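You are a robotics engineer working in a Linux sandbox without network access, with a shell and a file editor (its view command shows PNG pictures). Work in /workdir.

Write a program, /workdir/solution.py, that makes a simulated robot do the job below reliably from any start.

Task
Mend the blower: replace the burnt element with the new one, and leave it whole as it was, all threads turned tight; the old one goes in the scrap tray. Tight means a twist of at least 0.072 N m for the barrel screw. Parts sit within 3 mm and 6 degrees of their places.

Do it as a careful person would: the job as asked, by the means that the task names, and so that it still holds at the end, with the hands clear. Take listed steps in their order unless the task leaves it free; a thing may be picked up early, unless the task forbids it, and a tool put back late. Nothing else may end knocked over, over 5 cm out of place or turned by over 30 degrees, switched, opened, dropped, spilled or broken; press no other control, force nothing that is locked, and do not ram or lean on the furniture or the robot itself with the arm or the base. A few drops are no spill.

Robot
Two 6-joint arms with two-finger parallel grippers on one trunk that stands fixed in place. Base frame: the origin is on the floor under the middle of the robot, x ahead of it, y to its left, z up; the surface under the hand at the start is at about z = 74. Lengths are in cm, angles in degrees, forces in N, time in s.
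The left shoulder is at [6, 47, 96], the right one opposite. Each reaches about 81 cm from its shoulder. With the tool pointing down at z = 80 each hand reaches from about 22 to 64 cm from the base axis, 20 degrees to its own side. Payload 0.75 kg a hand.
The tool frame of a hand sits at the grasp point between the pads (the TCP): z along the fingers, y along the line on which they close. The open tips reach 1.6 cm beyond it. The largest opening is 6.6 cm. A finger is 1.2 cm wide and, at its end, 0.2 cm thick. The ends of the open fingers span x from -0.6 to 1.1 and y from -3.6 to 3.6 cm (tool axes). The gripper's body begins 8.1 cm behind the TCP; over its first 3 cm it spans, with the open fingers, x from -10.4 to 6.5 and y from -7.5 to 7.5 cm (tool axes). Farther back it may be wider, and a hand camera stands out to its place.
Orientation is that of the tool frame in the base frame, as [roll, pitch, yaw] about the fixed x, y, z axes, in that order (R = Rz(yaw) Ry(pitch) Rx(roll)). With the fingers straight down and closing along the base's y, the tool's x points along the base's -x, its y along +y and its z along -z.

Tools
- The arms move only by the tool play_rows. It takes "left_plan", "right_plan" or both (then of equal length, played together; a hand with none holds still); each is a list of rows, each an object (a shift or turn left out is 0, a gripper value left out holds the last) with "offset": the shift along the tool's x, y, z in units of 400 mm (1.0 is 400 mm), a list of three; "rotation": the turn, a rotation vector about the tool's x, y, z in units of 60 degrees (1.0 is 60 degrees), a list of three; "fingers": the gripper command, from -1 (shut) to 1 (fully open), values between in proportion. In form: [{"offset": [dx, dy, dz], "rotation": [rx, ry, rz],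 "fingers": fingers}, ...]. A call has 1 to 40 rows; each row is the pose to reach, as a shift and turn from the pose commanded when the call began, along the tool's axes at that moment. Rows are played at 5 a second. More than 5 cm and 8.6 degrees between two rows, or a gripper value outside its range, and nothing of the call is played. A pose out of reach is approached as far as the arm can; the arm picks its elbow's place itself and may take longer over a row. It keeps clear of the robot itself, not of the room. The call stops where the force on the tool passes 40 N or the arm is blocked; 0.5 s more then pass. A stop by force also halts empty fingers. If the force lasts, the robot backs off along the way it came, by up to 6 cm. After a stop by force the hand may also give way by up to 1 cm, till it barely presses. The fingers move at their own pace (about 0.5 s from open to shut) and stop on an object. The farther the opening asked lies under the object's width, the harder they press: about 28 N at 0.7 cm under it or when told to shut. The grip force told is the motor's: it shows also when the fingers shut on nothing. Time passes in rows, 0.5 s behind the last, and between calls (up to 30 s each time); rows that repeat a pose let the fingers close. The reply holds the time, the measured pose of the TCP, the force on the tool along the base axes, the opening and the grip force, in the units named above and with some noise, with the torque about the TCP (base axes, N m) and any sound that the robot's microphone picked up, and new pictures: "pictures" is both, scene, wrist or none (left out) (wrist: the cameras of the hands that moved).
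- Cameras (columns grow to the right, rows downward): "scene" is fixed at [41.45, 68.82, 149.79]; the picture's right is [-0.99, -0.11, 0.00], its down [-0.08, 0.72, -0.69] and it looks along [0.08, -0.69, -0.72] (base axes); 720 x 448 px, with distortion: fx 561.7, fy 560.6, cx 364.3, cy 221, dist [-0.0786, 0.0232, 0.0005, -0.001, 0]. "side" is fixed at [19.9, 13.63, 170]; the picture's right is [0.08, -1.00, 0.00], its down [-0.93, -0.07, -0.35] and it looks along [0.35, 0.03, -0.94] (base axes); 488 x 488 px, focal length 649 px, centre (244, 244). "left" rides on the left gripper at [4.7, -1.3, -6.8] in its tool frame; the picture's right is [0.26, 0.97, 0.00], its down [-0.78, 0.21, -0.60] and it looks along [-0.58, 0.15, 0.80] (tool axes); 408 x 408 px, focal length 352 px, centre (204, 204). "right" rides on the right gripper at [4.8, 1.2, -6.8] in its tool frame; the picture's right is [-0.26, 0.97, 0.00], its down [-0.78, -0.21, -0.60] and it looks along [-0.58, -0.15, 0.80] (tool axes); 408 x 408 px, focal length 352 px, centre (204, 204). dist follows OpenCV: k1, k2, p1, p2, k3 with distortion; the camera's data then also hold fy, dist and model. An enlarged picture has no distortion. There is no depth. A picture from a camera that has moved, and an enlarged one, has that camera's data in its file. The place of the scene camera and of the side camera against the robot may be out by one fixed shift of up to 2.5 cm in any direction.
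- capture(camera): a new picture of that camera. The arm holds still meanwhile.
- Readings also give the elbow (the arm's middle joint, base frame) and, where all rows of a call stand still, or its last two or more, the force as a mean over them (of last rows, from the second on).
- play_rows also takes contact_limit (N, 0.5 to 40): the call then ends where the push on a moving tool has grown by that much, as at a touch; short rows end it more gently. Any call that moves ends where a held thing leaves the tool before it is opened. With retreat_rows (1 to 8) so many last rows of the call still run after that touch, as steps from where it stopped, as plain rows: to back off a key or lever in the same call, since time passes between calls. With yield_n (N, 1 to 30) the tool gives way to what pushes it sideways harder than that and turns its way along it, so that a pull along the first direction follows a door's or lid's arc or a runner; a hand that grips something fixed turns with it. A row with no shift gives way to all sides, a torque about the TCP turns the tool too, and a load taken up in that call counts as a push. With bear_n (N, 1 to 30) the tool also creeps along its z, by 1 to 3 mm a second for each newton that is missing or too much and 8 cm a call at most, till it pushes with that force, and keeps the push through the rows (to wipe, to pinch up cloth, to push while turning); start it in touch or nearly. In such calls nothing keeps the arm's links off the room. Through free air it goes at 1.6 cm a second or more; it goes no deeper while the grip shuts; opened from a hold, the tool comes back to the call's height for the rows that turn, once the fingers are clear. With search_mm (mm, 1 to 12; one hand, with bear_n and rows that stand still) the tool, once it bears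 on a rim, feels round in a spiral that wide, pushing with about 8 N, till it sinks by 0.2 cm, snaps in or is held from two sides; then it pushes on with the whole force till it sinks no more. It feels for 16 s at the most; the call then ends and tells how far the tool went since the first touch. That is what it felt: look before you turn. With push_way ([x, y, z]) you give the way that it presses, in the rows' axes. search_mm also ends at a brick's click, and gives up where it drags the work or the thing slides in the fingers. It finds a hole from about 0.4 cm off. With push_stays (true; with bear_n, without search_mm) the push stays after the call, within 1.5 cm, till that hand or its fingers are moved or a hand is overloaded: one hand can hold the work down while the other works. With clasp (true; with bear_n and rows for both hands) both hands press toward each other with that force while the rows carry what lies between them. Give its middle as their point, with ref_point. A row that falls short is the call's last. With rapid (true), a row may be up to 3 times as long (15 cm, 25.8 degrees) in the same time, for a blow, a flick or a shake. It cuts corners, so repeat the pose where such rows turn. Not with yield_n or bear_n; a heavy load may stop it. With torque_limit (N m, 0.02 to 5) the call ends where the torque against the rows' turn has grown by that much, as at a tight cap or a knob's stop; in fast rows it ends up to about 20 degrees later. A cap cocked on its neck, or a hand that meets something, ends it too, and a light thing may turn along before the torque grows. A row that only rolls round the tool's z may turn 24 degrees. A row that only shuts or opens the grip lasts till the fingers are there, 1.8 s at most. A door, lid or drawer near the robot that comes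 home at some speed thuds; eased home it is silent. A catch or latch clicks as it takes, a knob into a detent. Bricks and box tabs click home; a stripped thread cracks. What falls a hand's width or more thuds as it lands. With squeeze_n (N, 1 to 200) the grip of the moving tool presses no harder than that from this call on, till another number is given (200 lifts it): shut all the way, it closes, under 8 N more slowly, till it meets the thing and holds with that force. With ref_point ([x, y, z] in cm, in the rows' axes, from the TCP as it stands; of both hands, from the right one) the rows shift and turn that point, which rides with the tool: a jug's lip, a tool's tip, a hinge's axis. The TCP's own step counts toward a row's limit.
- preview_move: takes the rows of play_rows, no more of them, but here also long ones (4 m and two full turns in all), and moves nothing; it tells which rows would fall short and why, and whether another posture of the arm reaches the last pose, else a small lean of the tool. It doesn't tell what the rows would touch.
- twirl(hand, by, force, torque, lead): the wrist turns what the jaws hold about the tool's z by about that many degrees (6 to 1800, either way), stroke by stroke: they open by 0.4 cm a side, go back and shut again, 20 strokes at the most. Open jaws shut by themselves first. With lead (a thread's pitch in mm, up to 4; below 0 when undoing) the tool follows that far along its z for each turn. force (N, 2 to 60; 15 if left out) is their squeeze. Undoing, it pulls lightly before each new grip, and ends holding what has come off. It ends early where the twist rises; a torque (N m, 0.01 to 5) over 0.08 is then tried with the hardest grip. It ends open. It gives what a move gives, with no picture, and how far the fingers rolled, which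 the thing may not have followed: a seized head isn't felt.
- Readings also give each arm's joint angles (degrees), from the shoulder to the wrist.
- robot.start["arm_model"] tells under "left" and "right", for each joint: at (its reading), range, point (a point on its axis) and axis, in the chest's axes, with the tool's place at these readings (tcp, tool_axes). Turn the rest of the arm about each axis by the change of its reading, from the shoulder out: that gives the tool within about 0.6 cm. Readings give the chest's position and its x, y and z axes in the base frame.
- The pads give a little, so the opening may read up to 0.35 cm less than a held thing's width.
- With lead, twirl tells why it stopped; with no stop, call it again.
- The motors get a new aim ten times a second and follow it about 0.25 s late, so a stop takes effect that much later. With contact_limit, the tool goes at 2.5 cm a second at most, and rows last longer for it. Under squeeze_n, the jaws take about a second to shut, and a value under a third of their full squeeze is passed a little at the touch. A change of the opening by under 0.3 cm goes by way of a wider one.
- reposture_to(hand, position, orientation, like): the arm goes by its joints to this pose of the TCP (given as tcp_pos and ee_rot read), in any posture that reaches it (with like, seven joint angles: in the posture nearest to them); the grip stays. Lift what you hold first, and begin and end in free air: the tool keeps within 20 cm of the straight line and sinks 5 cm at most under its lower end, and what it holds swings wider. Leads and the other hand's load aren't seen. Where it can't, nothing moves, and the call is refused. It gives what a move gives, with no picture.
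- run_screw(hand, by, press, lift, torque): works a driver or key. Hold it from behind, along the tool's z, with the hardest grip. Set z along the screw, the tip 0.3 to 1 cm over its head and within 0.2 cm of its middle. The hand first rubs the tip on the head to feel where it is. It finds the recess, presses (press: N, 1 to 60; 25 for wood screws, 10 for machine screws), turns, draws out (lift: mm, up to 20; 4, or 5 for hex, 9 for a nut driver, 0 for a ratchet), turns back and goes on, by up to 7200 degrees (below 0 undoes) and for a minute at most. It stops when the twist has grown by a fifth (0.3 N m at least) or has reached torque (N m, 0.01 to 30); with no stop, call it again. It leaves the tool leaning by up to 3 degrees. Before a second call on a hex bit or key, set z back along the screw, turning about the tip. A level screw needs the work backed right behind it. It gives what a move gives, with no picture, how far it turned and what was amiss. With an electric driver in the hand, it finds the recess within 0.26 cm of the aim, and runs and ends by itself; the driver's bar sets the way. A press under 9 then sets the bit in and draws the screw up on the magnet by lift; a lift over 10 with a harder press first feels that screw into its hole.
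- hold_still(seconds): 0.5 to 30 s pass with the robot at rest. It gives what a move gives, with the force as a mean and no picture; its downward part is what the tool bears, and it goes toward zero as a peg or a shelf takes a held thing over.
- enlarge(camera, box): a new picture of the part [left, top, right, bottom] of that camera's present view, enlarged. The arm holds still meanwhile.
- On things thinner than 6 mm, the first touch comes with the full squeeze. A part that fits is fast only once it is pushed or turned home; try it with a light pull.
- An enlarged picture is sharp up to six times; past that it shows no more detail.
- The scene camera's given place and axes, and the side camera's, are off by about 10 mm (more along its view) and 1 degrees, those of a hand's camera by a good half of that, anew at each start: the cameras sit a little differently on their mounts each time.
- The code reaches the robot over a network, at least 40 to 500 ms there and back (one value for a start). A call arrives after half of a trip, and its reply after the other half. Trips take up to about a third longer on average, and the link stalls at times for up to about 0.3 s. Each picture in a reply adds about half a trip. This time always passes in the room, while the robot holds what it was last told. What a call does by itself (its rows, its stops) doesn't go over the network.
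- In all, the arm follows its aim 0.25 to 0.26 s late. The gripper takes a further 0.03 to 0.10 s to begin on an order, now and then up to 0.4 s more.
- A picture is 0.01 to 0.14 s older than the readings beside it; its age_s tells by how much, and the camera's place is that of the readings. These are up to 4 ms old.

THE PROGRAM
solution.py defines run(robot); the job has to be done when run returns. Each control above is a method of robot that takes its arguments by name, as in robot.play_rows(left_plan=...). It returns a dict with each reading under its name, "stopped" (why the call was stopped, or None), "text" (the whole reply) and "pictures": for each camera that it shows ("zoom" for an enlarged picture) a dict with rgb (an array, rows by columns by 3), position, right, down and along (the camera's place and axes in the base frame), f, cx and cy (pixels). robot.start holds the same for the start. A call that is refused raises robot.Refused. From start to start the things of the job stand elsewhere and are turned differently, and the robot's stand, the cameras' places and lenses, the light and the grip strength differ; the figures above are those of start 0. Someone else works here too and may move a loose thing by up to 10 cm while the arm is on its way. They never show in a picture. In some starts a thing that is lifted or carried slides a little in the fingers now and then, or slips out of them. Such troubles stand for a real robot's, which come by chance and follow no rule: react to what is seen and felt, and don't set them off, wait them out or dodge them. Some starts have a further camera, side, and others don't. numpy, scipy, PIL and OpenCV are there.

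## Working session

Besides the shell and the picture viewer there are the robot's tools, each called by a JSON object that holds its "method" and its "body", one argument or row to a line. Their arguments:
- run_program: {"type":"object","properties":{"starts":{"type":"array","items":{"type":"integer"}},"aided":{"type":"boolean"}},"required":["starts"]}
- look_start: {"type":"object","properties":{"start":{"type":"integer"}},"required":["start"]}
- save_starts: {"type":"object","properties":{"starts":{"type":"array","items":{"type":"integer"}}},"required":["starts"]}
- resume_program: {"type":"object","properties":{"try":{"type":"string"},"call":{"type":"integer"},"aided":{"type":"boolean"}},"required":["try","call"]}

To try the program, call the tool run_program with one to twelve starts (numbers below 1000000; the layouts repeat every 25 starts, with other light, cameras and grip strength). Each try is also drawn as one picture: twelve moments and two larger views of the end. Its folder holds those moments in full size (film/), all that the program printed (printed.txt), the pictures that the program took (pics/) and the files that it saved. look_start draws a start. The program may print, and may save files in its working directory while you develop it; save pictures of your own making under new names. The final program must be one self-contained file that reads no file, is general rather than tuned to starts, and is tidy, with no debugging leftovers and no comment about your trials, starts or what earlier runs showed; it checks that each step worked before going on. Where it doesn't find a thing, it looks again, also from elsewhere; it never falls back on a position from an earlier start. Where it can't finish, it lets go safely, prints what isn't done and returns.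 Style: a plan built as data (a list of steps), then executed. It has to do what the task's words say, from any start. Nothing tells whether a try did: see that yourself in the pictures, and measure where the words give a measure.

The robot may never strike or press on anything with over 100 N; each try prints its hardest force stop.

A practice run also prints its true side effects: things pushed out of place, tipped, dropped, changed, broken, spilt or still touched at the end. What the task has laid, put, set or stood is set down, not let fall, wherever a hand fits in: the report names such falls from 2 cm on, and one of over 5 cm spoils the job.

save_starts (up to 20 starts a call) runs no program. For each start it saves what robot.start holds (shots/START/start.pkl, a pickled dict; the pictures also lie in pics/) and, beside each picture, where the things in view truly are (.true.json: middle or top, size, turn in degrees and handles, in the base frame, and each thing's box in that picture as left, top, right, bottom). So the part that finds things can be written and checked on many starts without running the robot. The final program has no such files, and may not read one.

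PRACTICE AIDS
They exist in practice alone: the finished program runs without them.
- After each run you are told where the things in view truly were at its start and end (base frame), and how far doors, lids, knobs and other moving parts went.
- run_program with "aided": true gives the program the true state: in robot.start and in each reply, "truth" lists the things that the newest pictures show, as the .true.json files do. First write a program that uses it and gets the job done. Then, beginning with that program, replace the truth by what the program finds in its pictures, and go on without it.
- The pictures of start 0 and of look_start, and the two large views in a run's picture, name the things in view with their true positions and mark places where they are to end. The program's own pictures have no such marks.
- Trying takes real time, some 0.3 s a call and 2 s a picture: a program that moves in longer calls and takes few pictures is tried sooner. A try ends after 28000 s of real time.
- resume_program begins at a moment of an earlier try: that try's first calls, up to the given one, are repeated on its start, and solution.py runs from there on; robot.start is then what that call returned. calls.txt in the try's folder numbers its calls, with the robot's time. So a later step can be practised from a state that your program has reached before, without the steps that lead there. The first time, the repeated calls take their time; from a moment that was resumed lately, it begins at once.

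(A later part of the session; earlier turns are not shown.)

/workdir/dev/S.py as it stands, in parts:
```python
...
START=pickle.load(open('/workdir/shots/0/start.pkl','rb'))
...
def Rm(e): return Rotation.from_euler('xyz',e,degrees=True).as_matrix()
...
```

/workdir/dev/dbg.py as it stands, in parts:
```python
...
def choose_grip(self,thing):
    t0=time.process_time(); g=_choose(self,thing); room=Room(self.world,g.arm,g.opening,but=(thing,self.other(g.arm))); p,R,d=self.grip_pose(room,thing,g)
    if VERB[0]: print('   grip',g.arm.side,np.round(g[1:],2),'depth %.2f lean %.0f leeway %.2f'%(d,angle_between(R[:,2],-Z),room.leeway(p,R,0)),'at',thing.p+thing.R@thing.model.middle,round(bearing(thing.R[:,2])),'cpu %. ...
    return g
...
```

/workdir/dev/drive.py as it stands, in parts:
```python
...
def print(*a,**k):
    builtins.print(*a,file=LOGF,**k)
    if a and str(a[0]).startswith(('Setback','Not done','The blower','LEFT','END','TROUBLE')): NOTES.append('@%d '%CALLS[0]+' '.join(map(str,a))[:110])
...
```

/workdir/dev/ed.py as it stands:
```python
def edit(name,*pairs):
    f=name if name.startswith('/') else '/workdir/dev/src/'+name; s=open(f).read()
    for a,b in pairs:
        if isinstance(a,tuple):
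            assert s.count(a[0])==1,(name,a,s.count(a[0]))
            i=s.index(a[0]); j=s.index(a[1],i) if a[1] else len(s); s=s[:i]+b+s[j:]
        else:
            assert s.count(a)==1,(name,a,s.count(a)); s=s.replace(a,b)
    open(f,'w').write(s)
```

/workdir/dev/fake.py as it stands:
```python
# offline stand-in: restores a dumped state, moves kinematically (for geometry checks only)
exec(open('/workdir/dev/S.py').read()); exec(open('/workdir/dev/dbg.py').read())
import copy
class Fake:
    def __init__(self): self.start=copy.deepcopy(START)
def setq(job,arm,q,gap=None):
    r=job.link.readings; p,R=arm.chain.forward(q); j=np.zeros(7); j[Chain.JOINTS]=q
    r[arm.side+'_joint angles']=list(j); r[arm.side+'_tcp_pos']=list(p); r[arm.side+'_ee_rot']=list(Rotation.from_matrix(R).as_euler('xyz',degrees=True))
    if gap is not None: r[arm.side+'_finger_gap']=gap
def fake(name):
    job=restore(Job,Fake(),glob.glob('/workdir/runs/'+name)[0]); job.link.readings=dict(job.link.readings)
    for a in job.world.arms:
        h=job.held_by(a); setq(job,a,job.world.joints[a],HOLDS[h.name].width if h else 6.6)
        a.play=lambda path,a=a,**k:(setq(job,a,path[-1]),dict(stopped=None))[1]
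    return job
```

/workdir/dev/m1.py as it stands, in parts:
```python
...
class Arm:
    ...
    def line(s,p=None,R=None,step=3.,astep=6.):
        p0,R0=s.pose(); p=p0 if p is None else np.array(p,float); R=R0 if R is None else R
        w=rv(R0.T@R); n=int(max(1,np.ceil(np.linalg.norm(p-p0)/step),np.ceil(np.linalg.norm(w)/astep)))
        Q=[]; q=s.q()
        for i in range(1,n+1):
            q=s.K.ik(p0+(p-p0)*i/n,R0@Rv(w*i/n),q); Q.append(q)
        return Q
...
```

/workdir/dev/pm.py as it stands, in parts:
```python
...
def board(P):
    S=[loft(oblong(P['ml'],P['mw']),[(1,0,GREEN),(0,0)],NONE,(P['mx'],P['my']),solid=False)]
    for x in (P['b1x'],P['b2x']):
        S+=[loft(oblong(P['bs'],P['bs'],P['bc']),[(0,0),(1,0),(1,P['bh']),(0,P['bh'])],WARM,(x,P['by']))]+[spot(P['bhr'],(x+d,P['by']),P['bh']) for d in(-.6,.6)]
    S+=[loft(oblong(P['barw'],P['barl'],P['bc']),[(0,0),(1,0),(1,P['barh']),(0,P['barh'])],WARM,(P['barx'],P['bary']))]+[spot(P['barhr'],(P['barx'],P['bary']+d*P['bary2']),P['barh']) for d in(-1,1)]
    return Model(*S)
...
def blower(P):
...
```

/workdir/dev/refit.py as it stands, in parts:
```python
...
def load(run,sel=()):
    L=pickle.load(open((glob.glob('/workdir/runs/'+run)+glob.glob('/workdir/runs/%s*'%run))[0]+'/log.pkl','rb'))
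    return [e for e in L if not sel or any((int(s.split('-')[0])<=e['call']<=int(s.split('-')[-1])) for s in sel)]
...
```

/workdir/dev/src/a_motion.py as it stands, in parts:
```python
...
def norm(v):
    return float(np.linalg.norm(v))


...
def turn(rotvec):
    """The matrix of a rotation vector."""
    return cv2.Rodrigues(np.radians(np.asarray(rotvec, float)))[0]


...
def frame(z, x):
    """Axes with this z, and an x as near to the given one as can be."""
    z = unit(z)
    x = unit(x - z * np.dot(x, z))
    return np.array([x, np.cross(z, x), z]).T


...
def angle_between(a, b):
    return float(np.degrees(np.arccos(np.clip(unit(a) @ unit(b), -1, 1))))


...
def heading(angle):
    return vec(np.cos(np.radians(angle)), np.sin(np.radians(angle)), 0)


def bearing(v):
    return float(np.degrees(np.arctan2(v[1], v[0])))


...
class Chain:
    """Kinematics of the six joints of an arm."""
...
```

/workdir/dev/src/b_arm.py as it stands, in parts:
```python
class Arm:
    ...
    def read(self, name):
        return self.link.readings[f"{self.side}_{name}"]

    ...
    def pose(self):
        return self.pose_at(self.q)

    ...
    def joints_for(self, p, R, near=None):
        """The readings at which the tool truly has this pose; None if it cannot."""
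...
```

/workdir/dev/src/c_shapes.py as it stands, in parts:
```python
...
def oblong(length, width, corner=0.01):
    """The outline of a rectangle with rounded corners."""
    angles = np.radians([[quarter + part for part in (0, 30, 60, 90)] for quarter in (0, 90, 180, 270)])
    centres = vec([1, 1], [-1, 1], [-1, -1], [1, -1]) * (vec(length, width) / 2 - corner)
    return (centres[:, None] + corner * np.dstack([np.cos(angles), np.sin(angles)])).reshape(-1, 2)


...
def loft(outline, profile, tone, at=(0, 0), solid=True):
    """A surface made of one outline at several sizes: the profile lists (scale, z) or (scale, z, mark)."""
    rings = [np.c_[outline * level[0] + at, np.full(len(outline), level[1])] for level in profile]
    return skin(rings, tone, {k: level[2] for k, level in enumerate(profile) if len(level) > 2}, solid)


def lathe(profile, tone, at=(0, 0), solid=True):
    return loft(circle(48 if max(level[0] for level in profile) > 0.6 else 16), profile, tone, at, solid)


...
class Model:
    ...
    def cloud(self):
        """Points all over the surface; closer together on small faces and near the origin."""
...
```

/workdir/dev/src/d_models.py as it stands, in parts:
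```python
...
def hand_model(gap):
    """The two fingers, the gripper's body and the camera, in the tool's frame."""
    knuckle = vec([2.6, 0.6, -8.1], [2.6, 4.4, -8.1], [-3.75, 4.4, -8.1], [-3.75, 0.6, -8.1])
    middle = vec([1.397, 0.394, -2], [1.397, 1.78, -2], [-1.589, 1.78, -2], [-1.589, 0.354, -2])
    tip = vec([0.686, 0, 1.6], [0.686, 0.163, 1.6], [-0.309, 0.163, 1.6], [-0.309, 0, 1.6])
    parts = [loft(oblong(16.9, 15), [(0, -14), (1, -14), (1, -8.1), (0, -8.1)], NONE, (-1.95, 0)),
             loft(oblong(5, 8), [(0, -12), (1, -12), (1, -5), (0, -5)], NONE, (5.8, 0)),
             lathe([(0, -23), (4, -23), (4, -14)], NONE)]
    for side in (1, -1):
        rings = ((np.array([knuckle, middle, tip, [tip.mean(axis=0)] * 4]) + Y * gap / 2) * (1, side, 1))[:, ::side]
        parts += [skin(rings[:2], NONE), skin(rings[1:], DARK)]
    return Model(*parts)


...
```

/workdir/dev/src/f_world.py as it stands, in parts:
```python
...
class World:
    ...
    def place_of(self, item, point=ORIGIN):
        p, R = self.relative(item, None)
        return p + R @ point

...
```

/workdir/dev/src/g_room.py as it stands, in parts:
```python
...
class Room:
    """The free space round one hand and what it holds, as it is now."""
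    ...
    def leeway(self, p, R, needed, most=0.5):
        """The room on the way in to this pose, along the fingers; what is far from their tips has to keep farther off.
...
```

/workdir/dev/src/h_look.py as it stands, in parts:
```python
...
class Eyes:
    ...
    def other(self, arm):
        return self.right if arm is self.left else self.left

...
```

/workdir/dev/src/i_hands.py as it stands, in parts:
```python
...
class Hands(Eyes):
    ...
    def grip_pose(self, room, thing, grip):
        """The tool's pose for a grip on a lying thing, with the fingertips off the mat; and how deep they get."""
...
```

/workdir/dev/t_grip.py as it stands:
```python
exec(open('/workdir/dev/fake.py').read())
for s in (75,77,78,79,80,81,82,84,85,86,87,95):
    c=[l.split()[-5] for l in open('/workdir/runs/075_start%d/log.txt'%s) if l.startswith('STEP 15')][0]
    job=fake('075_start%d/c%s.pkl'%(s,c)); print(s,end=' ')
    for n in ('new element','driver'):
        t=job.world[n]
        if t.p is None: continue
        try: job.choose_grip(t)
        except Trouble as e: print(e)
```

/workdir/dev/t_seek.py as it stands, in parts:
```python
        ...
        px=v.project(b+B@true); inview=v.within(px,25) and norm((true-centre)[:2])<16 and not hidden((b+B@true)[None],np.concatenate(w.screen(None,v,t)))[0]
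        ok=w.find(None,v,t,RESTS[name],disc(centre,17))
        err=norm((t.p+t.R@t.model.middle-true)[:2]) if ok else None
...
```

```bash
cd /workdir; cat > dev/t_grip2.py <<'EOF'
exec(open('/workdir/dev/fake.py').read())
for s in (75,77):
    c=[l.split()[-5] for l in open('/workdir/runs/075_start%d/log.txt'%s) if l.startswith('STEP 15')][0]
    job=fake('075_start%d/c%s.pkl'%(s,c)); t=job.world['new element']; print(s,t.p+t.R@t.model.middle,bearing(t.R[:,2]),job.world.place_of(t))
    t.p[2]=1.155; t.R=frame(t.R[:,2]*(1,1,0),t.R[:,0])
    for arm in job.world.arms:
      room=Room(job.world,arm,2.95,but=(t,job.other(arm)))
      for h,way,pitch,roll in itertools.product((.75,4.43),(1,-1),(0,15,-15),(0,)):
        g=Grip(arm,h,way,pitch,roll,2.95,1.6); p,R,d=job.grip_pose(room,t,g)
        print(arm.side,h,way,pitch,'depth %.2f lean %.0f lee %.2f'%(d,angle_between(R[:,2],-Z),room.leeway(p,R,0)),[None if q is None else q.round(0) for q in (arm.joints_for(p-b*R[:,2],R) for b in (0,11))])
EOF
python3 dev/t_grip2.py; python3 -c "
exec(open('/workdir/dev/S.py').read()); print(Chain(START,'left').limits)"
```

```text
75 [ 10.   -21.57   0.92] 18.2043767023086 [53.39  1.02 76.12]
left 0.75 1 0 depth 0.43 lean 23 lee 0.07 [array([43., 63., 45.,  0., 52., 60.]), array([43., 43., 63.,  0., 53., 60.])]
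left 0.75 1 15 depth 0.34 lean 26 lee 0.06 [array([39., 63., 46., 15., 51., 52.]), array([37., 43., 64., 16., 53., 50.])]
left 0.75 1 -15 depth 0.46 lean 27 lee 0.07 [array([ 47.,  63.,  46., -16.,  51.,  70.]), array([ 49.,  44.,  64., -17.,  53.,  72.])]
left 0.75 -1 0 depth 0.49 lean 23 lee 0.06 [array([  43.,   63.,   44.,    0.,   52., -120.]), array([  43.,   43.,   63.,    0.,   53., -120.])]
left 0.75 -1 15 depth 0.61 lean 27 lee 0.04 [array([  47.,   63.,   45.,  -16.,   51., -110.]), array([  49.,   44.,   64.,  -17.,   53., -108.])]
left 0.75 -1 -15 depth 0.35 lean 26 lee 0.22 [array([  39.,   63.,   46.,   15.,   51., -128.]), array([  37.,   43.,   64.,   16.,   53., -130.])]
left 4.43 1 0 depth 0.26 lean 30 lee 0.50 [array([40., 62., 48.,  0., 42., 57.]), array([40., 41., 71.,  0., 40., 57.])]
left 4.43 1 15 depth 0.16 lean 32 lee 0.50 [array([37., 62., 49., 16., 41., 49.]), array([35., 41., 72., 18., 41., 45.])]
left 4.43 1 -15 depth 0.30 lean 33 lee 0.43 [array([ 43.,  62.,  49., -17.,  41.,  68.]), array([ 46.,  41.,  72., -19.,  40.,  72.])]
left 4.43 -1 0 depth 0.35 lean 30 lee 0.50 [array([  40.,   62.,   48.,    0.,   42., -123.]), array([  40.,   41.,   71.,    0.,   40., -123.])]
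left 4.43 -1 15 depth 0.49 lean 33 lee 0.43 [array([  43.,   63.,   48.,  -17.,   42., -112.]), array([  46.,   41.,   72.,  -19.,   40., -108.])]
left 4.43 -1 -15 depth 0.20 lean 32 lee 0.50 [array([  37.,   62.,   49.,   16.,   41., -131.]), array([  35.,   41.,   72.,   18.,   41., -135.])]
right 0.75 1 0 depth 0.52 lean 29 lee 0.06 [array([46., 63., 46.,  1., 41., 26.]), array([46., 41., 69.,  1., 39., 26.])]
right 0.75 1 15 depth 0.38 lean 30 lee 0.04 [array([44., 63., 47.,  9., 40., 22.]), array([43., 41., 69., 10., 39., 20.])]
right 0.75 1 -15 depth 0.67 lean 30 lee 0.03 [array([48., 63., 46., -9., 41., 32.]), array([ 49.,  42.,  69., -10.,  39.,  34.])]
right 0.75 -1 0 depth 0.66 lean 29 lee 0.03 [array([  46.,   63.,   46.,    1.,   41., -154.]), array([  46.,   42.,   69.,    1.,   39., -154.])]
right 0.75 -1 15 depth 0.83 lean 30 lee 0.04 [array([  48.,   64.,   45.,   -9.,   41., -148.]), array([  49.,   42.,   69.,  -10.,   39., -146.])]
right 0.75 -1 -15 depth 0.50 lean 30 lee 0.05 [array([  44.,   63.,   46.,    9.,   41., -158.]), array([  43.,   41.,   69.,   10.,   39., -160.])]
right 4.43 1 0 depth -1.55 lean 46 lee 0.02 [array([44., 58., 62.,  1., 13., 24.]), array([44., 35., 90.,  1.,  7., 24.])]
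right 4.43 1 15 depth -1.57 lean 47 lee 0.03 [array([43., 58., 62., 15., 13., 15.]), array([42., 35., 91., 26.,  8.,  2.])]
right 4.43 1 -15 depth -1.64 lean 47 lee 0.05 [array([ 46.,  57.,  63., -15.,  13.,  37.]), array([ 46.,  35.,  91., -28.,   8.,  51.])]
right 4.43 -1 0 depth -2.01 lean 46 lee 0.05 [array([  44.,   56.,   64.,    1.,   12., -156.]), array([  44.,   34.,   91.,    1.,    7., -156.])]
right 4.43 -1 15 depth -1.86 lean 47 lee 0.05 [array([  46.,   57.,   63.,  -16.,   12., -143.]), array([  46.,   35.,   91.,  -28.,    8., -129.])]
right 4.43 -1 -15 depth -2.34 lean 47 lee 0.05 [array([  43.,   56.,   65.,   16.,   12., -166.]), None]
77 [  7.86 -10.1    1.04] 91.96119452554873 [58.82  6.6  75.69]
left 0.75 1 0 depth 0.48 lean 22 lee 0.02 [array([ 36.,  63.,  44.,   3.,  52., 129.]), array([ 36.,  44.,  61.,   3.,  54., 129.])]
left 0.75 1 15 depth 0.66 lean 25 lee 0.02 [array([ 33.,  64.,  44.,  17.,  52., 120.]), array([ 30.,  44.,  62.,  18.,  54., 118.])]
left 0.75 1 -15 depth 0.33 lean 24 lee 0.01 [array([ 39.,  63.,  45., -10.,  52., 136.]), array([ 41.,  44.,  62., -11.,  54., 138.])]
left 0.75 -1 0 depth 0.41 lean 22 lee 0.01 [array([ 36.,  63.,  44.,   3.,  52., -51.]), array([ 36.,  44.,  61.,   3.,  54., -51.])]
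left 0.75 -1 15 depth 0.29 lean 24 lee 0.02 [array([ 39.,  63.,  45., -10.,  52., -44.]), array([ 41.,  44.,  62., -11.,  54., -42.])]
left 0.75 -1 -15 depth 0.54 lean 25 lee 0.01 [array([ 33.,  63.,  44.,  17.,  52., -60.]), array([ 30.,  44.,  62.,  18.,  54., -62.])]
left 4.43 1 0 depth 0.63 lean 15 lee 0.01 [array([ 33.,  64.,  41.,   3.,  62., 127.]), array([ 33.,  48.,  52.,   3.,  67., 127.])]
left 4.43 1 15 depth 0.80 lean 19 lee 0.02 [array([ 30.,  64.,  41.,  17.,  61., 118.]), array([ 27.,  48.,  52.,  17.,  67., 117.])]
left 4.43 1 -15 depth 0.48 lean 18 lee 0.01 [array([ 37.,  64.,  42., -10.,  61., 133.]), array([ 39.,  48.,  52., -10.,  67., 134.])]
left 4.43 -1 0 depth 0.59 lean 15 lee 0.02 [array([ 33.,  64.,  41.,   3.,  62., -53.]), array([ 33.,  48.,  52.,   3.,  67., -53.])]
left 4.43 -1 15 depth 0.48 lean 18 lee 0.03 [array([ 37.,  64.,  42., -10.,  61., -47.]), array([ 39.,  48.,  53., -10.,  67., -46.])]
left 4.43 -1 -15 depth 0.71 lean 19 lee 0.01 [array([ 30.,  64.,  42.,  17.,  61., -62.]), array([ 27.,  48.,  53.,  17.,  67., -63.])]
right 0.75 1 0 depth -6.52 lean 60 lee 0.03 [array([ 44.,  54.,  75.,   3.,  -8., -46.]), array([ 44.,  33., 105.,   3., -17., -46.])]
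right 0.75 1 15 depth -5.59 lean 60 lee 0.02 [array([ 45.,  56.,  72.,  20.,  -7., -71.]), array([ 46.,  34., 103.,  12., -17., -62.])]
right 0.75 1 -15 depth -7.21 lean 60 lee 0.08 [array([ 44.,  52.,  77., -12.,  -9., -24.]), array([ 43.,  32., 107.,  -7., -17., -30.])]
right 0.75 -1 0 depth -10.37 lean 60 lee 0.08 [array([ 44.,  46.,  87.,   3., -12., 135.]), array([ 44.,  26., 113.,   3., -18., 134.])]
right 0.75 -1 15 depth -10.76 lean 60 lee 0.01 [array([ 43.,  45.,  88.,  -9., -12., 153.]), array([ 43.,  25., 114.,  -7., -19., 150.])]
right 0.75 -1 -15 depth -9.41 lean 60 lee 0.38 [array([ 45.,  48.,  84.,  15., -11., 115.]), array([ 46.,  28., 111.,  12., -18., 118.])]
right 4.43 1 0 depth -7.48 lean 62 lee 0.05 [array([ 46.,  56.,  70.,   3.,  -6., -44.]), array([ 46.,  35., 102.,   3., -17., -44.])]
right 4.43 1 15 depth -6.55 lean 62 lee 0.03 [array([ 47.,  58.,  66.,  23.,  -5., -72.]), array([ 48.,  37.,  99.,  11., -16., -60.])]
right 4.43 1 -15 depth -8.12 lean 62 lee 0.04 [array([ 46.,  55.,  72., -13.,  -7., -21.]), array([ 45.,  34., 103.,  -6., -17., -29.])]
right 4.43 -1 0 depth -11.66 lean 62 lee 0.02 [array([ 46.,  48.,  83.,   3., -11., 136.]), array([ 46.,  27., 111.,   3., -19., 136.])]
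right 4.43 -1 15 depth -11.96 lean 62 lee 0.02 [array([ 45.,  47.,  84.,  -8., -12., 154.]), array([ 45.,  27., 112.,  -6., -19., 151.])]
right 4.43 -1 -15 depth -10.79 lean 62 lee 0.19 [array([ 47.,  49.,  81.,  14., -11., 118.]), array([ 48.,  29., 109.,  11., -19., 121.])]
[[-175.  175.]
 [-104.   70.]
 [   2.  178.]
 [-175.  175.]
 [-105.  126.]
 [-175.  175.]]
```

```bash
cd /workdir; cat > dev/t_grip2.py <<'EOF'
exec(open('/workdir/dev/fake.py').read())
for s in (75,77):
    c=[l.split()[-5] for l in open('/workdir/runs/075_start%d/log.txt'%s) if l.startswith('STEP 15')][0]
    job=fake('075_start%d/c%s.pkl'%(s,c)); t=job.world['new element']; print(s,t.p+t.R@t.model.middle,bearing(t.R[:,2]),job.world.place_of(t))
    t.p[2]=1.155; t.R=frame(t.R[:,2]*(1,1,0),t.R[:,0]); arm=job.left; b,B=job.world.pose(job.board)
    room=Room(job.world,arm,2.95,but=(t,job.other(arm)))
    for h,way in itertools.product((.75,4.43),(1,-1)):
        g=Grip(arm,h,way,0,0,2.95,1.6); p,R,d=job.grip_pose(room,t,g)
        D,I=room.others.query(room.own@R.T+p); k=D<.35
        print(h,way,k.sum(),'own',room.own[k].min(0) if k.any() else '',room.own[k].max(0) if k.any() else '','kit',((room.others.data[I[k]]-b)@B).mean(0))
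EOF
python3 dev/t_grip2.py; grep -n "hand_over\|shut" runs/075_start75/log.txt | head; ls runs/075_start75/film | head -20
```

```text
75 [ 10.   -21.57   0.92] 18.2043767023086 [53.39  1.02 76.12]
0.75 1 26 own [-0.12 -2.33 -0.2 ] [ 1.04 -1.6   1.34] kit [  8.05 -24.07   2.31]
0.75 -1 22 own [-0.95  1.81 -0.2 ] [0.13 2.33 1.09] kit [  8.14 -24.04   2.39]
4.43 1 0 own   kit [nan nan nan]
4.43 -1 0 own   kit [nan nan nan]
77 [  7.86 -10.1    1.04] 91.96119452554873 [58.82  6.6  75.69]
0.75 1 48 own [-10.4   -2.5  -13.02] [-6.06  7.5  -8.1 ] kit [ 2.62 -1.24  7.72]
0.75 -1 44 own [  5.44  -6.49 -11.3 ] [ 8.3 -1.  -5. ] kit [ 1.43 -3.13  7.14]
4.43 1 71 own [-10.4    1.43 -11.05] [-2.9   7.5  -6.74] kit [ 1.46 -2.12  8.32]
4.43 -1 115 own [  2.93  -7.5  -10.46] [ 8.3  4.  -5. ] kit [ 4.31 -1.55  7.2 ]
17:   shut 59 left nozzle gap [3.13] h 2.67 off [-0.   -0.04 -0.  ] axis [ 0.  0. -1.]
24:   shut 86 left guard gap [4.37] h 5.09 off [-0.03  0.01 -0.  ] axis [ 0.  0. -1.]
30:   shut 120 right driver gap [2.61] h 10.87 off [-0.    0.05  0.6 ] axis [-1. -0. -0.]
31:  > 122 hand_over driver
32:   shut 139 left driver gap [2.25] h 13.15 off [ 0.07  0.03 -0.  ] axis [-0.  0. -1.]
69:  > 483 hand_over driver
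70:   shut 501 right driver gap [2.56] h 10.97 off [0.   0.08 0.38] axis [-1.    0.    0.01]
74:   shut 531 left barrel gap [3.23] h 6.23 off [ 0.01  0.02 -0.  ] axis [-0. -0. -1.]
79:   shut 558 left sleeve gap [2.75] h 4.33 off [ 0.04 -0.01 -0.  ] axis [-0.  0. -1.]
85:   shut 585 left burnt element gap [2.16] h 3.95 off [ 0.03 -0.01  0.  ] axis [ 0.  0. -1.]
00_0s.png
01_55s.png
02_108s.png
03_153s.png
04_243s.png
05_376s.png
06_582s.png
07_759s.png
08_939s.png
09_1099s.png
10_1355s.png
11_1632s.png/workdir/dev/t_grip2.py:10: RuntimeWarning: Mean of empty slice.
  print(h,way,k.sum(),'own',room.own[k].min(0) if k.any() else '',room.own[k].max(0) if k.any() else '','kit',((room.others.data[I[k]]-b)@B).mean(0))
numpy/_core/_methods.py:136: RuntimeWarning: invalid value encountered in divide
  ret = um.true_divide(
```

```bash
cd /workdir; python3 - <<'EOF'
import cv2,numpy as np,glob
fs=sorted(glob.glob('runs/075_start75/film/*.png'))[:12]
print(cv2.imread(fs[0]).shape)
ims=[cv2.imread(f) for f in fs]
h,w=ims[0].shape[:2]
M=np.vstack([np.hstack(ims[i:i+3]) for i in (0,3,6,9)])
s=1900/M.shape[1]
cv2.imwrite('pics/a.png',cv2.resize(M,None,fx=s,fy=s,interpolation=cv2.INTER_AREA))
EOF
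```

```text
(400, 640, 3)
```

View /workdir/pics/a.png

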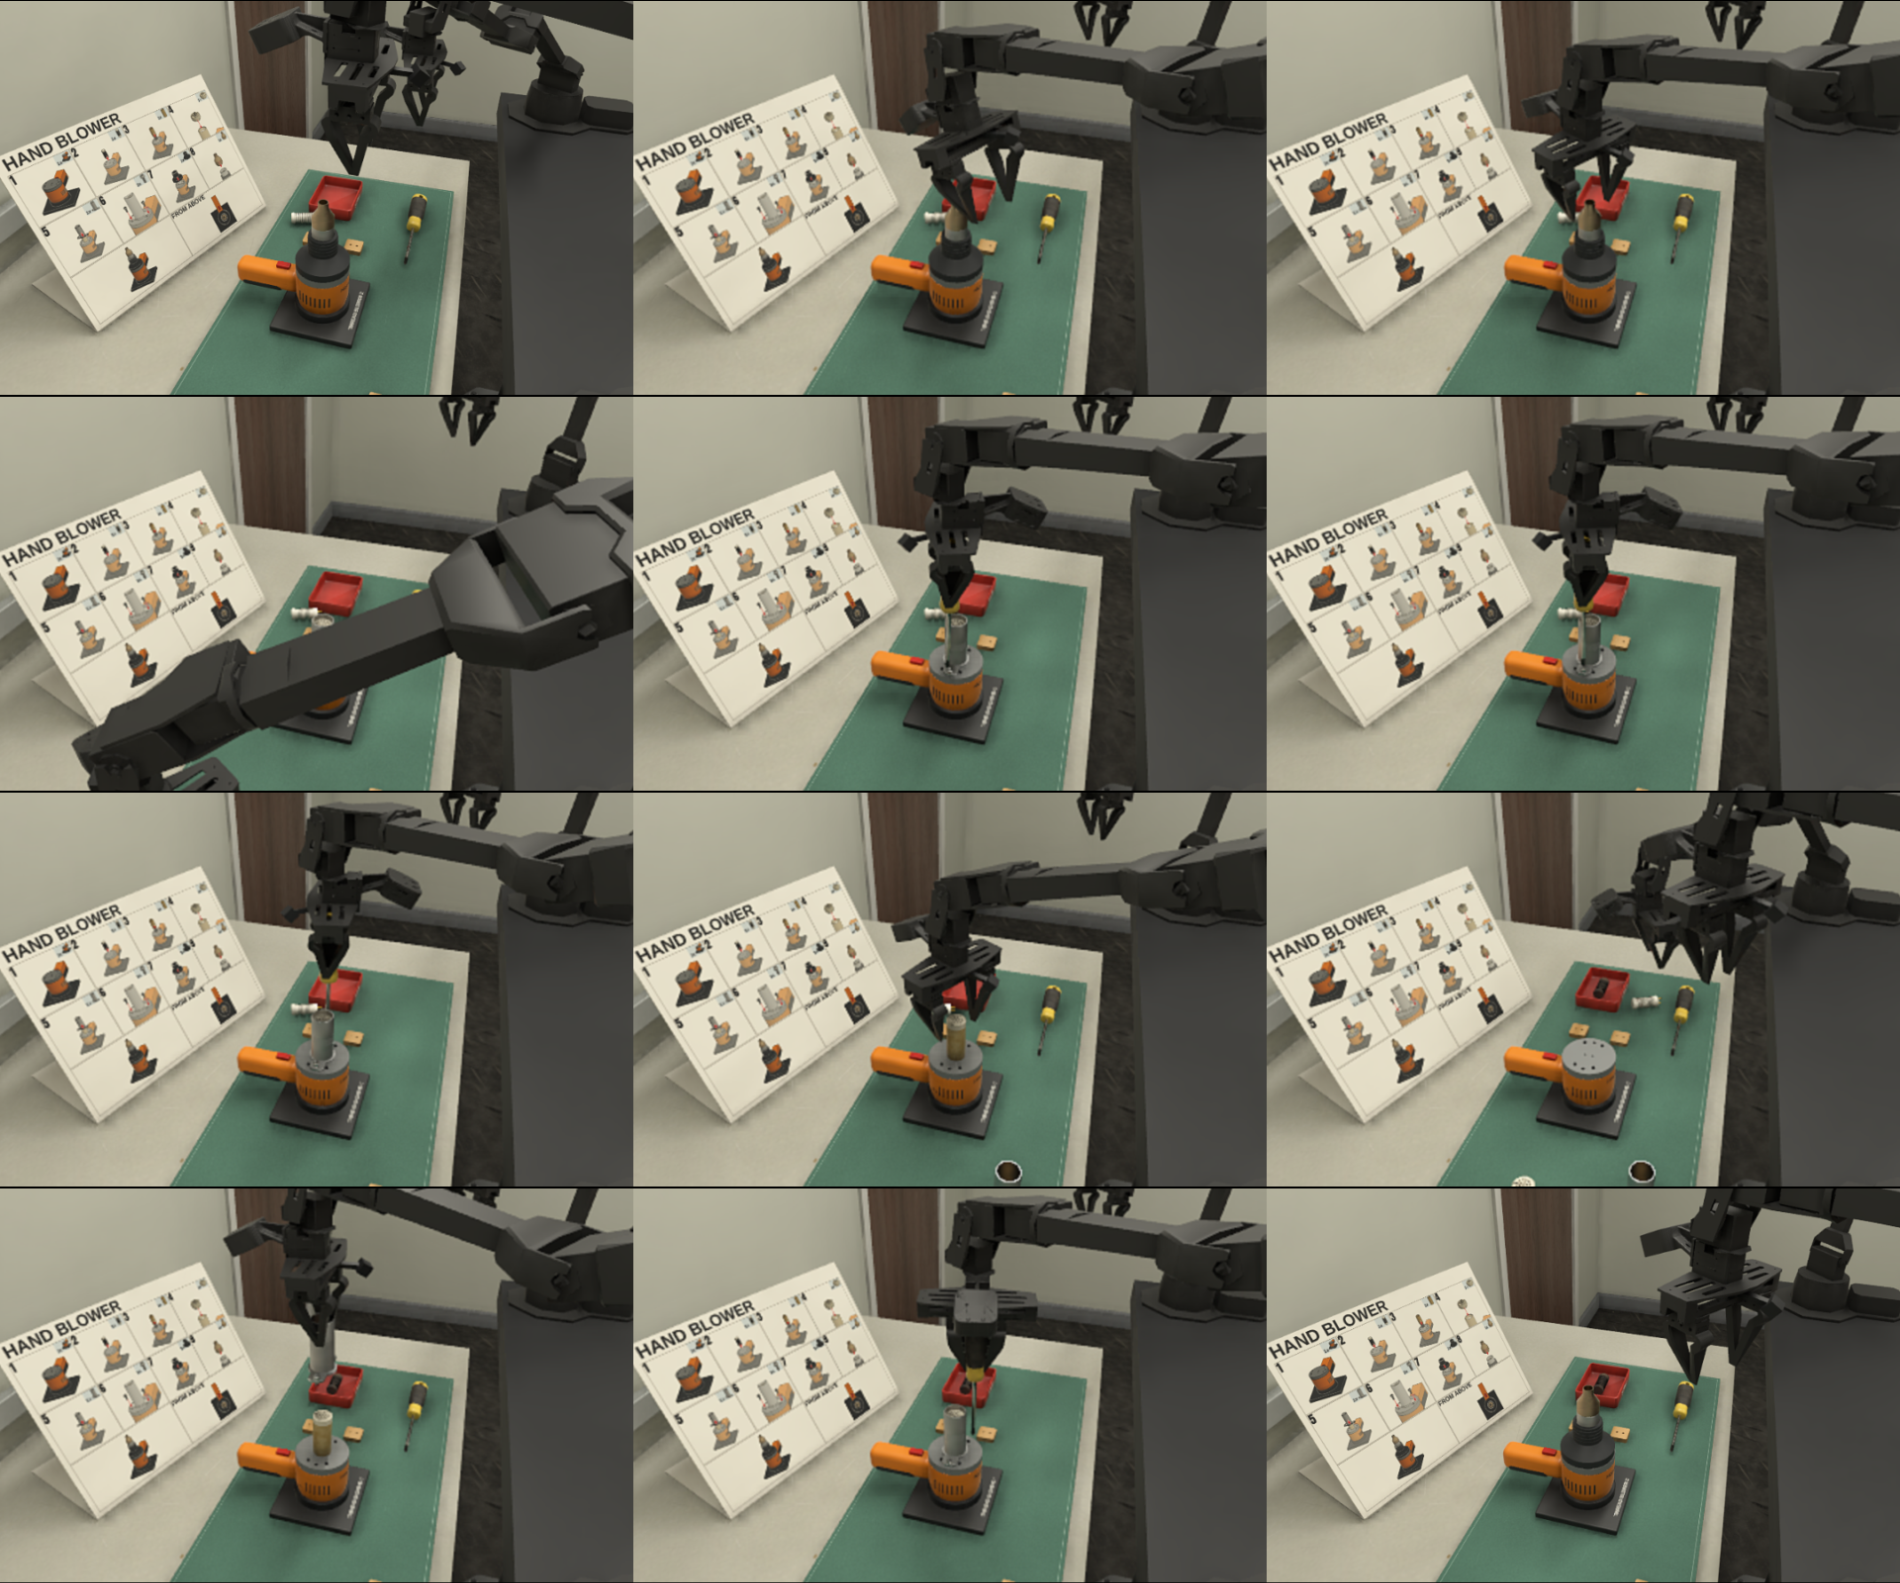

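```bash
cd /workdir; cat > dev/t_body.py <<'EOF'
exec(open('/workdir/dev/S.py').read())
BOX=eval(sys.argv[1]); ims=[]
for s,cam,side in ((0,'scene','left'),(3,'scene','left'),(7,'scene','left'),(0,'side','left'),(0,'side','right'),(0,'scene','right')):
    S=pickle.load(open('/workdir/shots/%d/start.pkl'%s,'rb')); P=S['pictures'][cam]; A=np.c_[P['right'],P['down'],P['along']]; e=vec(*P['position'])
    p=vec(*S[side+'_tcp_pos']); R=Rm(S[side+'_ee_rot'])
    def pr(X_):
        c=(X_@R.T+p-e)@A; u=c[:,:2]/c[:,2:]
        if 'dist' in P: r2=(u**2).sum(1,keepdims=True); u=u*(1+P['dist'][0]*r2+P['dist'][1]*r2**2)
        return u*P['f']+[P['cx'],P['cy']]
    c=pr(vec([-2,0,-8]))[0]; half=P['f']*15/norm(p-e); k=300/half
    im=cv2.warpAffine(P['rgb'],np.array([[k,0,300-k*c[0]],[0,k,300-k*c[1]]]),(600,600),flags=cv2.INTER_CUBIC)
    im=(255*(im/255.)**.55).astype(np.uint8)
    for n,(x0,x1,y0,y1,z0,z1) in enumerate(BOX+[(-.3,.7,-3.46,3.46,1.6,1.6)]):
        V=np.array(list(itertools.product((x0,x1),(y0,y1),(z0,z1)))); U=((pr(V)-c)*k+300).astype(int)
        for i,j in itertools.combinations(range(8),2):
            if bin(i^j).count('1')==1: cv2.line(im,tuple(U[i]),tuple(U[j]),[(255,0,0),(0,255,0),(0,128,255),(255,255,0),(255,0,255)][n%5],1)
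    ims.append(im)
cv2.imwrite('/workdir/pics/a.png',np.vstack([np.hstack(ims[:3]),np.hstack(ims[3:])])[...,::-1])
EOF
python3 dev/t_body.py "[(-4,3.5,-7.5,7.5,-13,-8.1),(-10.5,-4,-2.5,2.5,-18,-10.5),(3.5,6.5,-2.8,2.8,-10,-6)]"
```

```text
(no output)
```

View /workdir/pics/a.png

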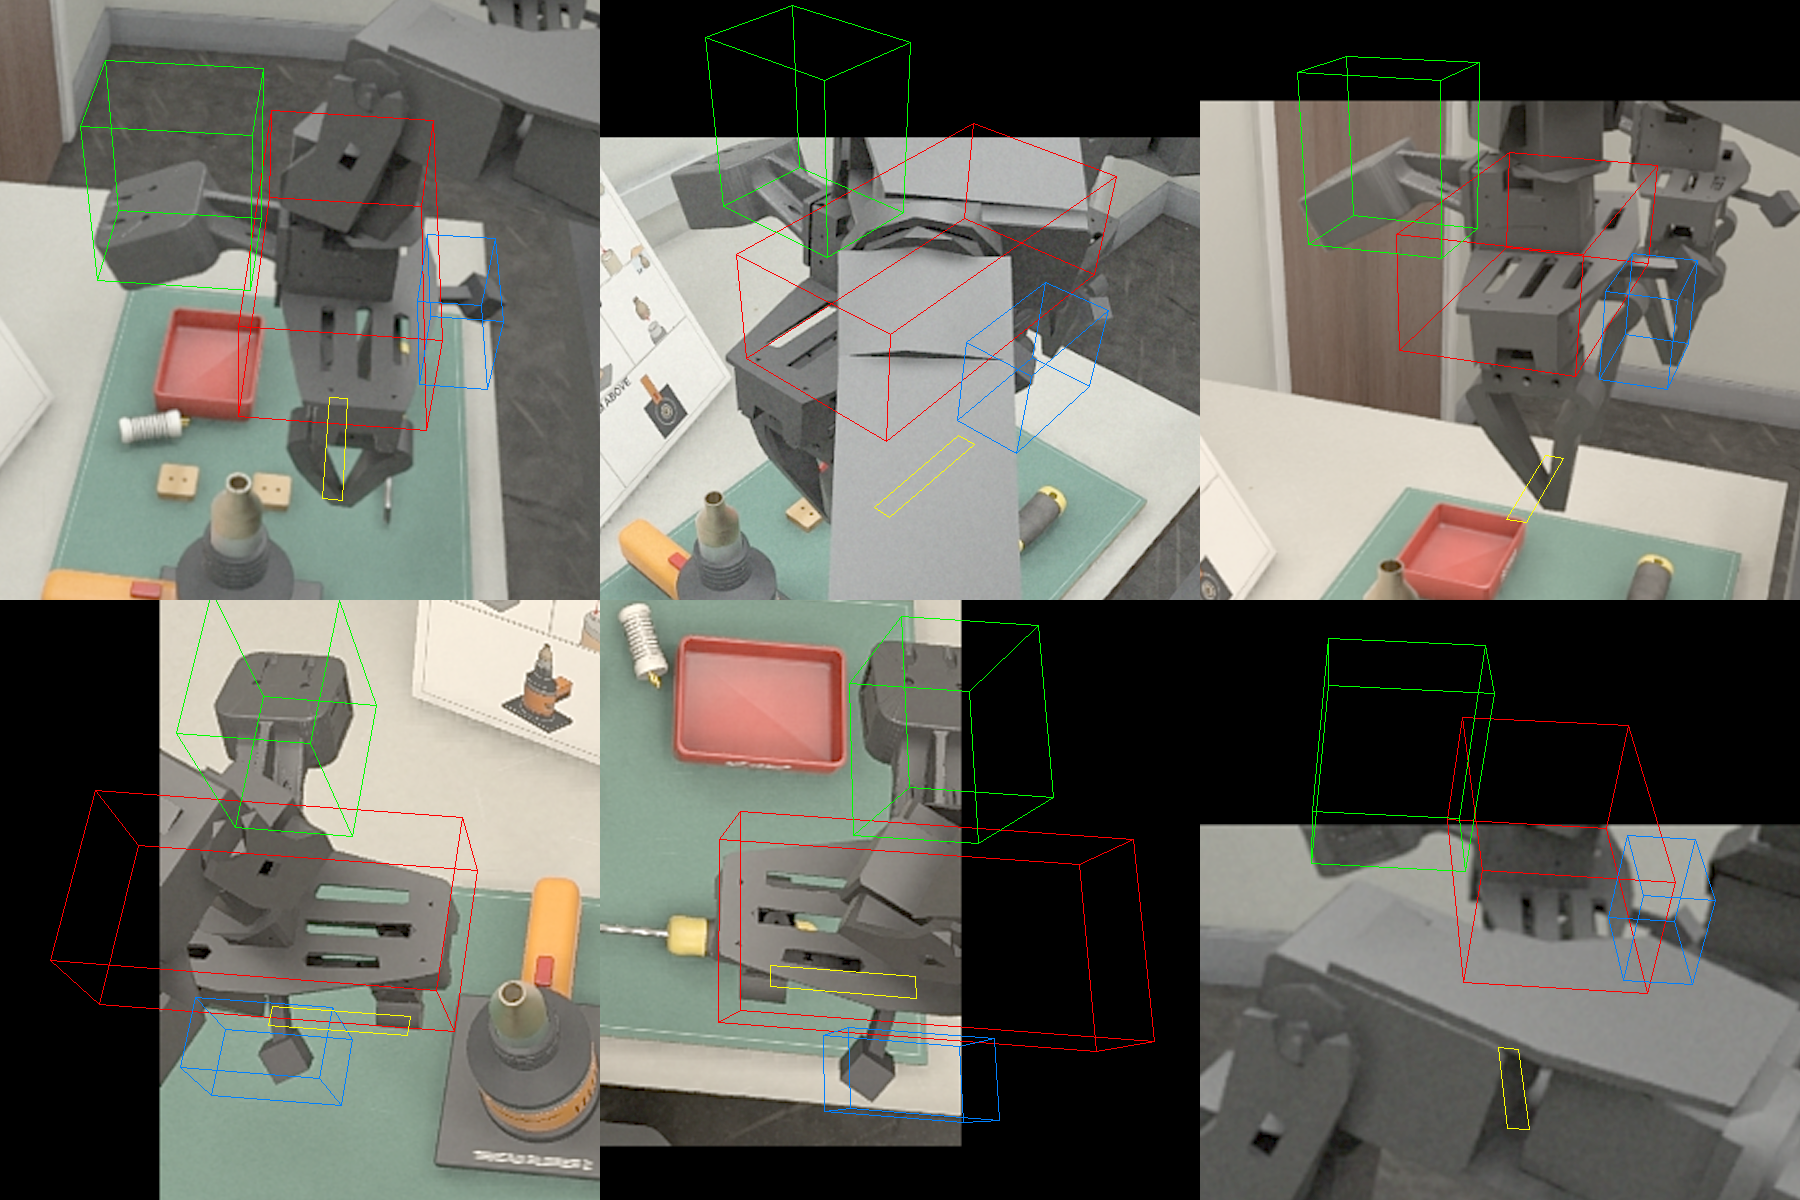

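```bash
cd /workdir; python3 - <<'EOF'
exec(open('/workdir/dev/ed.py').read())
edit('d_models.py',
(("    parts = [loft(oblong(16.9, 15)","    for side in (1, -1):\n        rings"),'''    rail, bracket, camera = (6.4, 15, 0, -11.8, -8.1), (7.6, 5.6, -6.8, -15.5, -10), (3.8, 5.4, 4.8, -10, -5.6)
    parts = [loft(oblong(length, width), [(0, back), (1, back), (1, front), (0, front)], NONE, (x, 0))
             for length, width, x, back, front in (rail, bracket, camera)]
    parts.append(lathe([(0, -23), (4, -23), (4, -11.8)], NONE))
'''),
('"""The two fingers, the gripper\'s body and the camera, in the tool\'s frame."""','"""The two fingers and the gripper\'s body, in the tool\'s frame."""'))
EOF
python3 dev/t_grip.py | grep -v "10.9 "
cat > dev/t_grip3.py <<'EOF'
exec(open('/workdir/dev/fake.py').read())
VERB[0]=0
def truths(s): return {t['name']:t for f in glob.glob('/workdir/shots/%d/pics/*.true.json'%s) for t in json.load(open(f))['things'] if 'centre' in t}
job=fake('075_start75/c%s.pkl'%[l.split()[-5] for l in open('/workdir/runs/075_start75/log.txt') if l.startswith('STEP 15')][0]); w=job.world
for a in w.arms: a.errors[:]=0
rng=np.random.default_rng(int(sys.argv[1])); moved=float(sys.argv[2]); name=sys.argv[3]; bad=0; t=w[name]; n=0
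for s in range(25):
    T=truths(s); g=lambda k:[v for kk,v in T.items() if k in kk][0]
    if not [k for k in T if 'new element' in k]: continue
    b=g('board'); B=turn(Z*(b['yaw']+90)); o=vec(*b['centre'])+B@(1.5*X); job.board.p,job.board.R=o,B; job.blower.p,job.blower.R=9.5*Z,UPRIGHT
    tr=g('scrap tray'); w['tray'].p=B.T@(vec(*tr['centre'])-o)*(1,1,0); w['tray'].R=turn(Z*(tr['yaw']-b['yaw']-90+(90 if 0 else 0)))
    w['burnt element'].p=None
    for rep in range(int(sys.argv[4])):
        e=g('new element'); ne=w['new element']; c=B.T@(vec(*e['centre'])-o); c[2]=1.155; ne.R=frame(heading(e['yaw']-b['yaw']-90+90*0 if not moved else rng.uniform(0,360)),Z); ne.p=c-ne.R@ne.model.middle
        if not moved: ne.R=frame(heading(rng.uniform(0,360)),Z); ne.p=c-ne.R@ne.model.middle
        d=w['driver']; d.R=RESTS['driver'][30][1]; d.p=vec(-11.5,-24,1.35)-d.R@d.model.middle
        room=Room(w,job.left,but=(t,job.right)); p0=t.p.copy()
        for _ in range(200):
            t.p=p0+moved*rng.uniform(.3,1)*heading(rng.uniform(0,360)); C=t.model.cloud@t.R.T+t.p
            if room.others.query(C@B.T+o)[0].min()>.45 and np.all(C[:,0]>-18.4) and np.all(C[:,0]<15.4) and np.all(np.abs(C[:,1])<41.9) and norm(C.mean(0)[:2])>9 and norm(C.mean(0)[:2]-w['tray'].p[:2])>5: break
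            if not moved: t.R=frame(heading(rng.uniform(0,360)),Z); p0=c-t.R@t.model.middle
        else: print(s,'no place'); continue
        n+=1; m=t.p+t.R@t.model.middle
        try:
            gr=job.choose_grip(t); room=Room(w,gr.arm,gr.opening,but=(t,job.other(gr.arm))); p,R,dep=job.grip_pose(room,t,gr); lee=room.leeway(p,R,0)
            if dep<.6 or lee<.35: print(s,'tight',m[:2].round(1),round(bearing(t.R[:,2])),w.place_of(t,t.model.middle)[:2].round(0),gr.arm.side,np.round(gr[1:],2),'depth %.2f lean %.0f lee %.2f'%(dep,angle_between(R[:,2],-Z),lee),flush=True)
        except Trouble: bad+=1; print(s,'NONE',m[:2].round(1),round(bearing(t.R[:,2])),w.place_of(t,t.model.middle)[:2].round(0),flush=True)
print('none',bad,'of',n)
EOF
python3 - <<'EOF'
import json,glob
for s in (0,1,2):
    T={t['name']:t for f in glob.glob('/workdir/shots/%d/pics/*.true.json'%s) for t in json.load(open(f))['things'] if 'centre' in t}
    print([(k,v['centre'],v['yaw'],v.get('size')) for k,v in T.items() if 'tray' in k or 'board' in k or 'new' in k])
EOF
python3 -c "
exec(open('/workdir/dev/fake.py').read()); j=fake('075_start75/c5*.pkl'); print(j.world['tray'].R, j.world['driver'].R, RESTS['driver'][30])"
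```

```text
75 there is no room to grip the new element
77    grip left [ 3.51  1.    0.   11.    2.95  0.55] depth 0.40 lean 18 leeway 0.23 at [  7.86 -10.1    1.04] 92 cpu 4.3
78    grip left [  2.59  -1.   -15.     0.     3.75   1.6 ] depth 0.61 lean 14 leeway 0.50 at [-0.5   9.67  0.89] 138 cpu 2.5
79    grip right [  2.59  -1.     0.   -11.     2.95   1.6 ] depth 0.62 lean 11 leeway 0.40 at [  2.78 -16.17   1.05] 122 cpu 7.2
80    grip right [  4.43  -1.     0.   -11.     3.75   1.6 ] depth 0.92 lean 10 leeway 0.50 at [  7.73 -12.87   1.22] -5 cpu 2.2
81    grip right [2.59 1.   0.   0.   3.75 1.6 ] depth 1.07 lean 0 leeway 0.50 at [ -1.2  -22.4    1.19] 108 cpu 2.5
82    grip right [0.75 1.   0.   0.   3.75 1.6 ] depth 0.84 lean 12 leeway 0.50 at [ 10.87 -16.02   1.41] 99 cpu 2.3
84    grip left [ 2.59 -1.    0.    0.    3.75  1.6 ] depth 0.68 lean 1 leeway 0.50 at [ 3.76 11.67  0.84] 119 cpu 2.6
85    grip right [ 0.75 -1.    0.   11.    3.75  1.6 ] depth 0.86 lean 29 leeway 0.50 at [12.4  -9.77  1.12] 65 cpu 2.6
86    grip right [0.75 1.   0.   0.   2.95 0.55] depth 0.55 lean 0 leeway 0.41 at [  1.71 -15.65   1.42] 102 cpu 6.6
87    grip right [0.75 1.   0.   0.   3.75 1.6 ] depth 1.41 lean 0 leeway 0.50 at [ -7.08 -17.62   1.48] 7 cpu 2.6
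95    grip left [  4.43  -1.   -15.     0.     3.75   1.6 ] depth 0.86 lean 16 leeway 0.50 at [ 12.37 -12.56   1.02] 154 cpu 3.1
[('new element', [54.9, 2.4, 76.1], -71.0, [2.3, 2.3, 6.1]), ('blower kit board', [44.0, 24.0, 74.9], -90.0, [84.0, 34.0, 1.9]), ('scrap tray', [51.0, -6.0, 76.3], -90.0, [12.0, 9.0, 2.8])]
[('new element', [45.4, 9.4, 76.0], 97.0, [2.3, 2.3, 6.1]), ('blower kit board', [49.0, 19.0, 74.9], -90.0, [84.0, 34.0, 1.9]), ('scrap tray', [56.0, -11.0, 76.3], -90.0, [12.0, 9.0, 2.8])]
[('new element', [58.3, 8.6, 76.0], -179.0, [2.3, 2.3, 6.1]), ('blower kit board', [49.0, 19.0, 74.9], -90.0, [84.0, 34.0, 1.9]), ('scrap tray', [58.4, -4.3, 76.3], 7.0, [12.0, 9.0, 2.8])]
[[-0.   -1.   -0.01]
 [ 1.   -0.   -0.  ]
 [ 0.   -0.01  1.  ]] [[-0.17 -0.99 -0.01]
 [ 0.06 -0.   -1.  ]
 [ 0.98 -0.17  0.06]] (1.35, array([[ 0.  , -1.  , -0.  ],
       [ 0.04,  0.  , -1.  ],
       [ 1.  ,  0.  ,  0.04]]))
```

```bash
cd /workdir; export OPENBLAS_NUM_THREADS=1; (timeout 500 python3 dev/t_grip3.py 1 0 "new element" 2 > /tmp/g1.txt 2>&1 &) ; timeout 500 python3 dev/t_grip3.py 2 10 "new element" 3 > /tmp/g2.txt 2>&1; cat /tmp/g1.txt /tmp/g2.txt
```

```text
0 tight [  9.4 -21.6] -176 [55.  2.] left [0.75 1.   0.   0.   2.95 1.6 ] depth 0.48 lean 27 lee 0.50
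2 tight [  7.8 -10.4] 73 [58.  9.] left [ 0.75 -1.   15.   11.    2.95  1.6 ] depth 0.42 lean 22 lee 0.50
2 tight [  7.8 -10.4] 101 [58.  9.] left [  4.43   1.   -30.   -11.     3.75   1.6 ] depth 0.38 lean 18 lee 0.45
4 tight [  2.5 -15.7] -80 [43. -2.] right [ 0.75  1.    0.   11.    2.95  0.55] depth 0.55 lean 7 lee 0.46
4 tight [  2.5 -15.7] -77 [43. -2.] right [  2.59   1.   -15.    22.     2.95   0.55] depth 0.55 lean 2 lee 0.46
5 tight [  7.3 -12.8] -13 [48. -4.] right [ 0.75  1.    0.   11.    2.95  0.55] depth 0.55 lean 5 lee 0.32
7 tight [ 11.  -16.2] 113 [52. -2.] right [0.75 1.   0.   0.   3.75 1.6 ] depth 0.57 lean 12 lee 0.50
11 tight [  1.7 -15.2] 104 [42. -1.] right [ 4.43 -1.   15.   22.    3.75  1.6 ] depth 0.50 lean 24 lee 0.45
15 tight [14.  -9.8] 96 [54. -1.] right [ 0.75  1.    0.   11.    2.95  1.6 ] depth 0.41 lean 22 lee 0.50
17 tight [  8.8 -11.8] -31 [54. -3.] right [0.75 1.   0.   0.   2.95 1.6 ] depth 0.50 lean 18 lee 0.50
19 tight [  2.  -14.6] -60 [42. -1.] right [ 3.51 -1.    0.    0.    2.95  0.55] depth 0.55 lean 0 lee 0.45
23 no place
23 no place
24 tight [  3.7 -13.9] 47 [44.  0.] right [0.75 1.   0.   0.   2.95 0.55] depth 0.55 lean 0 lee 0.50
24 tight [  3.7 -13.9] 55 [44.  0.] right [ 0.75  1.   30.    0.    2.95  0.55] depth 0.55 lean 2 lee 0.50
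none 0 of 48
0 NONE [ 12.9 -28. ] 125 [58. -4.]
2 tight [ 12.4 -12.6] -13 [63.  6.] left [ 0.75 -1.    0.   22.    3.75  1.6 ] depth 0.84 lean 35 lee 0.21
5 tight [10.1 -5.3] 92 [51.  4.] right [ 0.75  1.    0.   11.    2.95  1.6 ] depth 0.39 lean 24 lee 0.50
10 tight [11.1 -4. ] -64 [52. 10.] left [  4.43  -1.   -30.     0.     3.75   1.6 ] depth 0.60 lean 12 lee 0.50
11 tight [  0.2 -21.1] 20 [41. -7.] right [0.75 1.   0.   0.   2.95 0.55] depth 0.55 lean 0 lee 0.50
14 tight [ 11.7 -18.2] 175 [52. -4.] right [0.75 1.   0.   0.   3.75 1.6 ] depth 0.59 lean 16 lee 0.50
15 NONE [ 9.7 -1.6] 132 [50.  7.]
18 NONE [10.  -6.5] -134 [56.  7.]
20 NONE [10.4 -4.3] 159 [51. 10.]
23 tight [  4.2 -21. ] -154 [45. -7.] right [0.75 1.   0.   0.   2.95 0.55] depth 0.55 lean 0 lee 0.50
none 4 of 75
```

```bash
cd /workdir; sed -i "s/ok=w.find(None,v,t,RESTS\[name\],disc(centre,17))/ok=w.find(None,v,t,RESTS[name],disc(centre,17),SHOWN_ON_MAT[name])/" dev/t_seek.py; export OPENBLAS_NUM_THREADS=1; timeout 400 python3 dev/t_seek.py nozzle 1 075_start87 075_start86 075_start84 2>&1 | tail -3; echo '{"verb":1,"cap":4000}' > dev/cfg.json; python3 dev/lint.py
```

```text
nozzle Counter({'none': 87, 'FALSE': 76, 'hit': 12})
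unused look_over None
2232 lines; longest 129 ; over 120: 9
```

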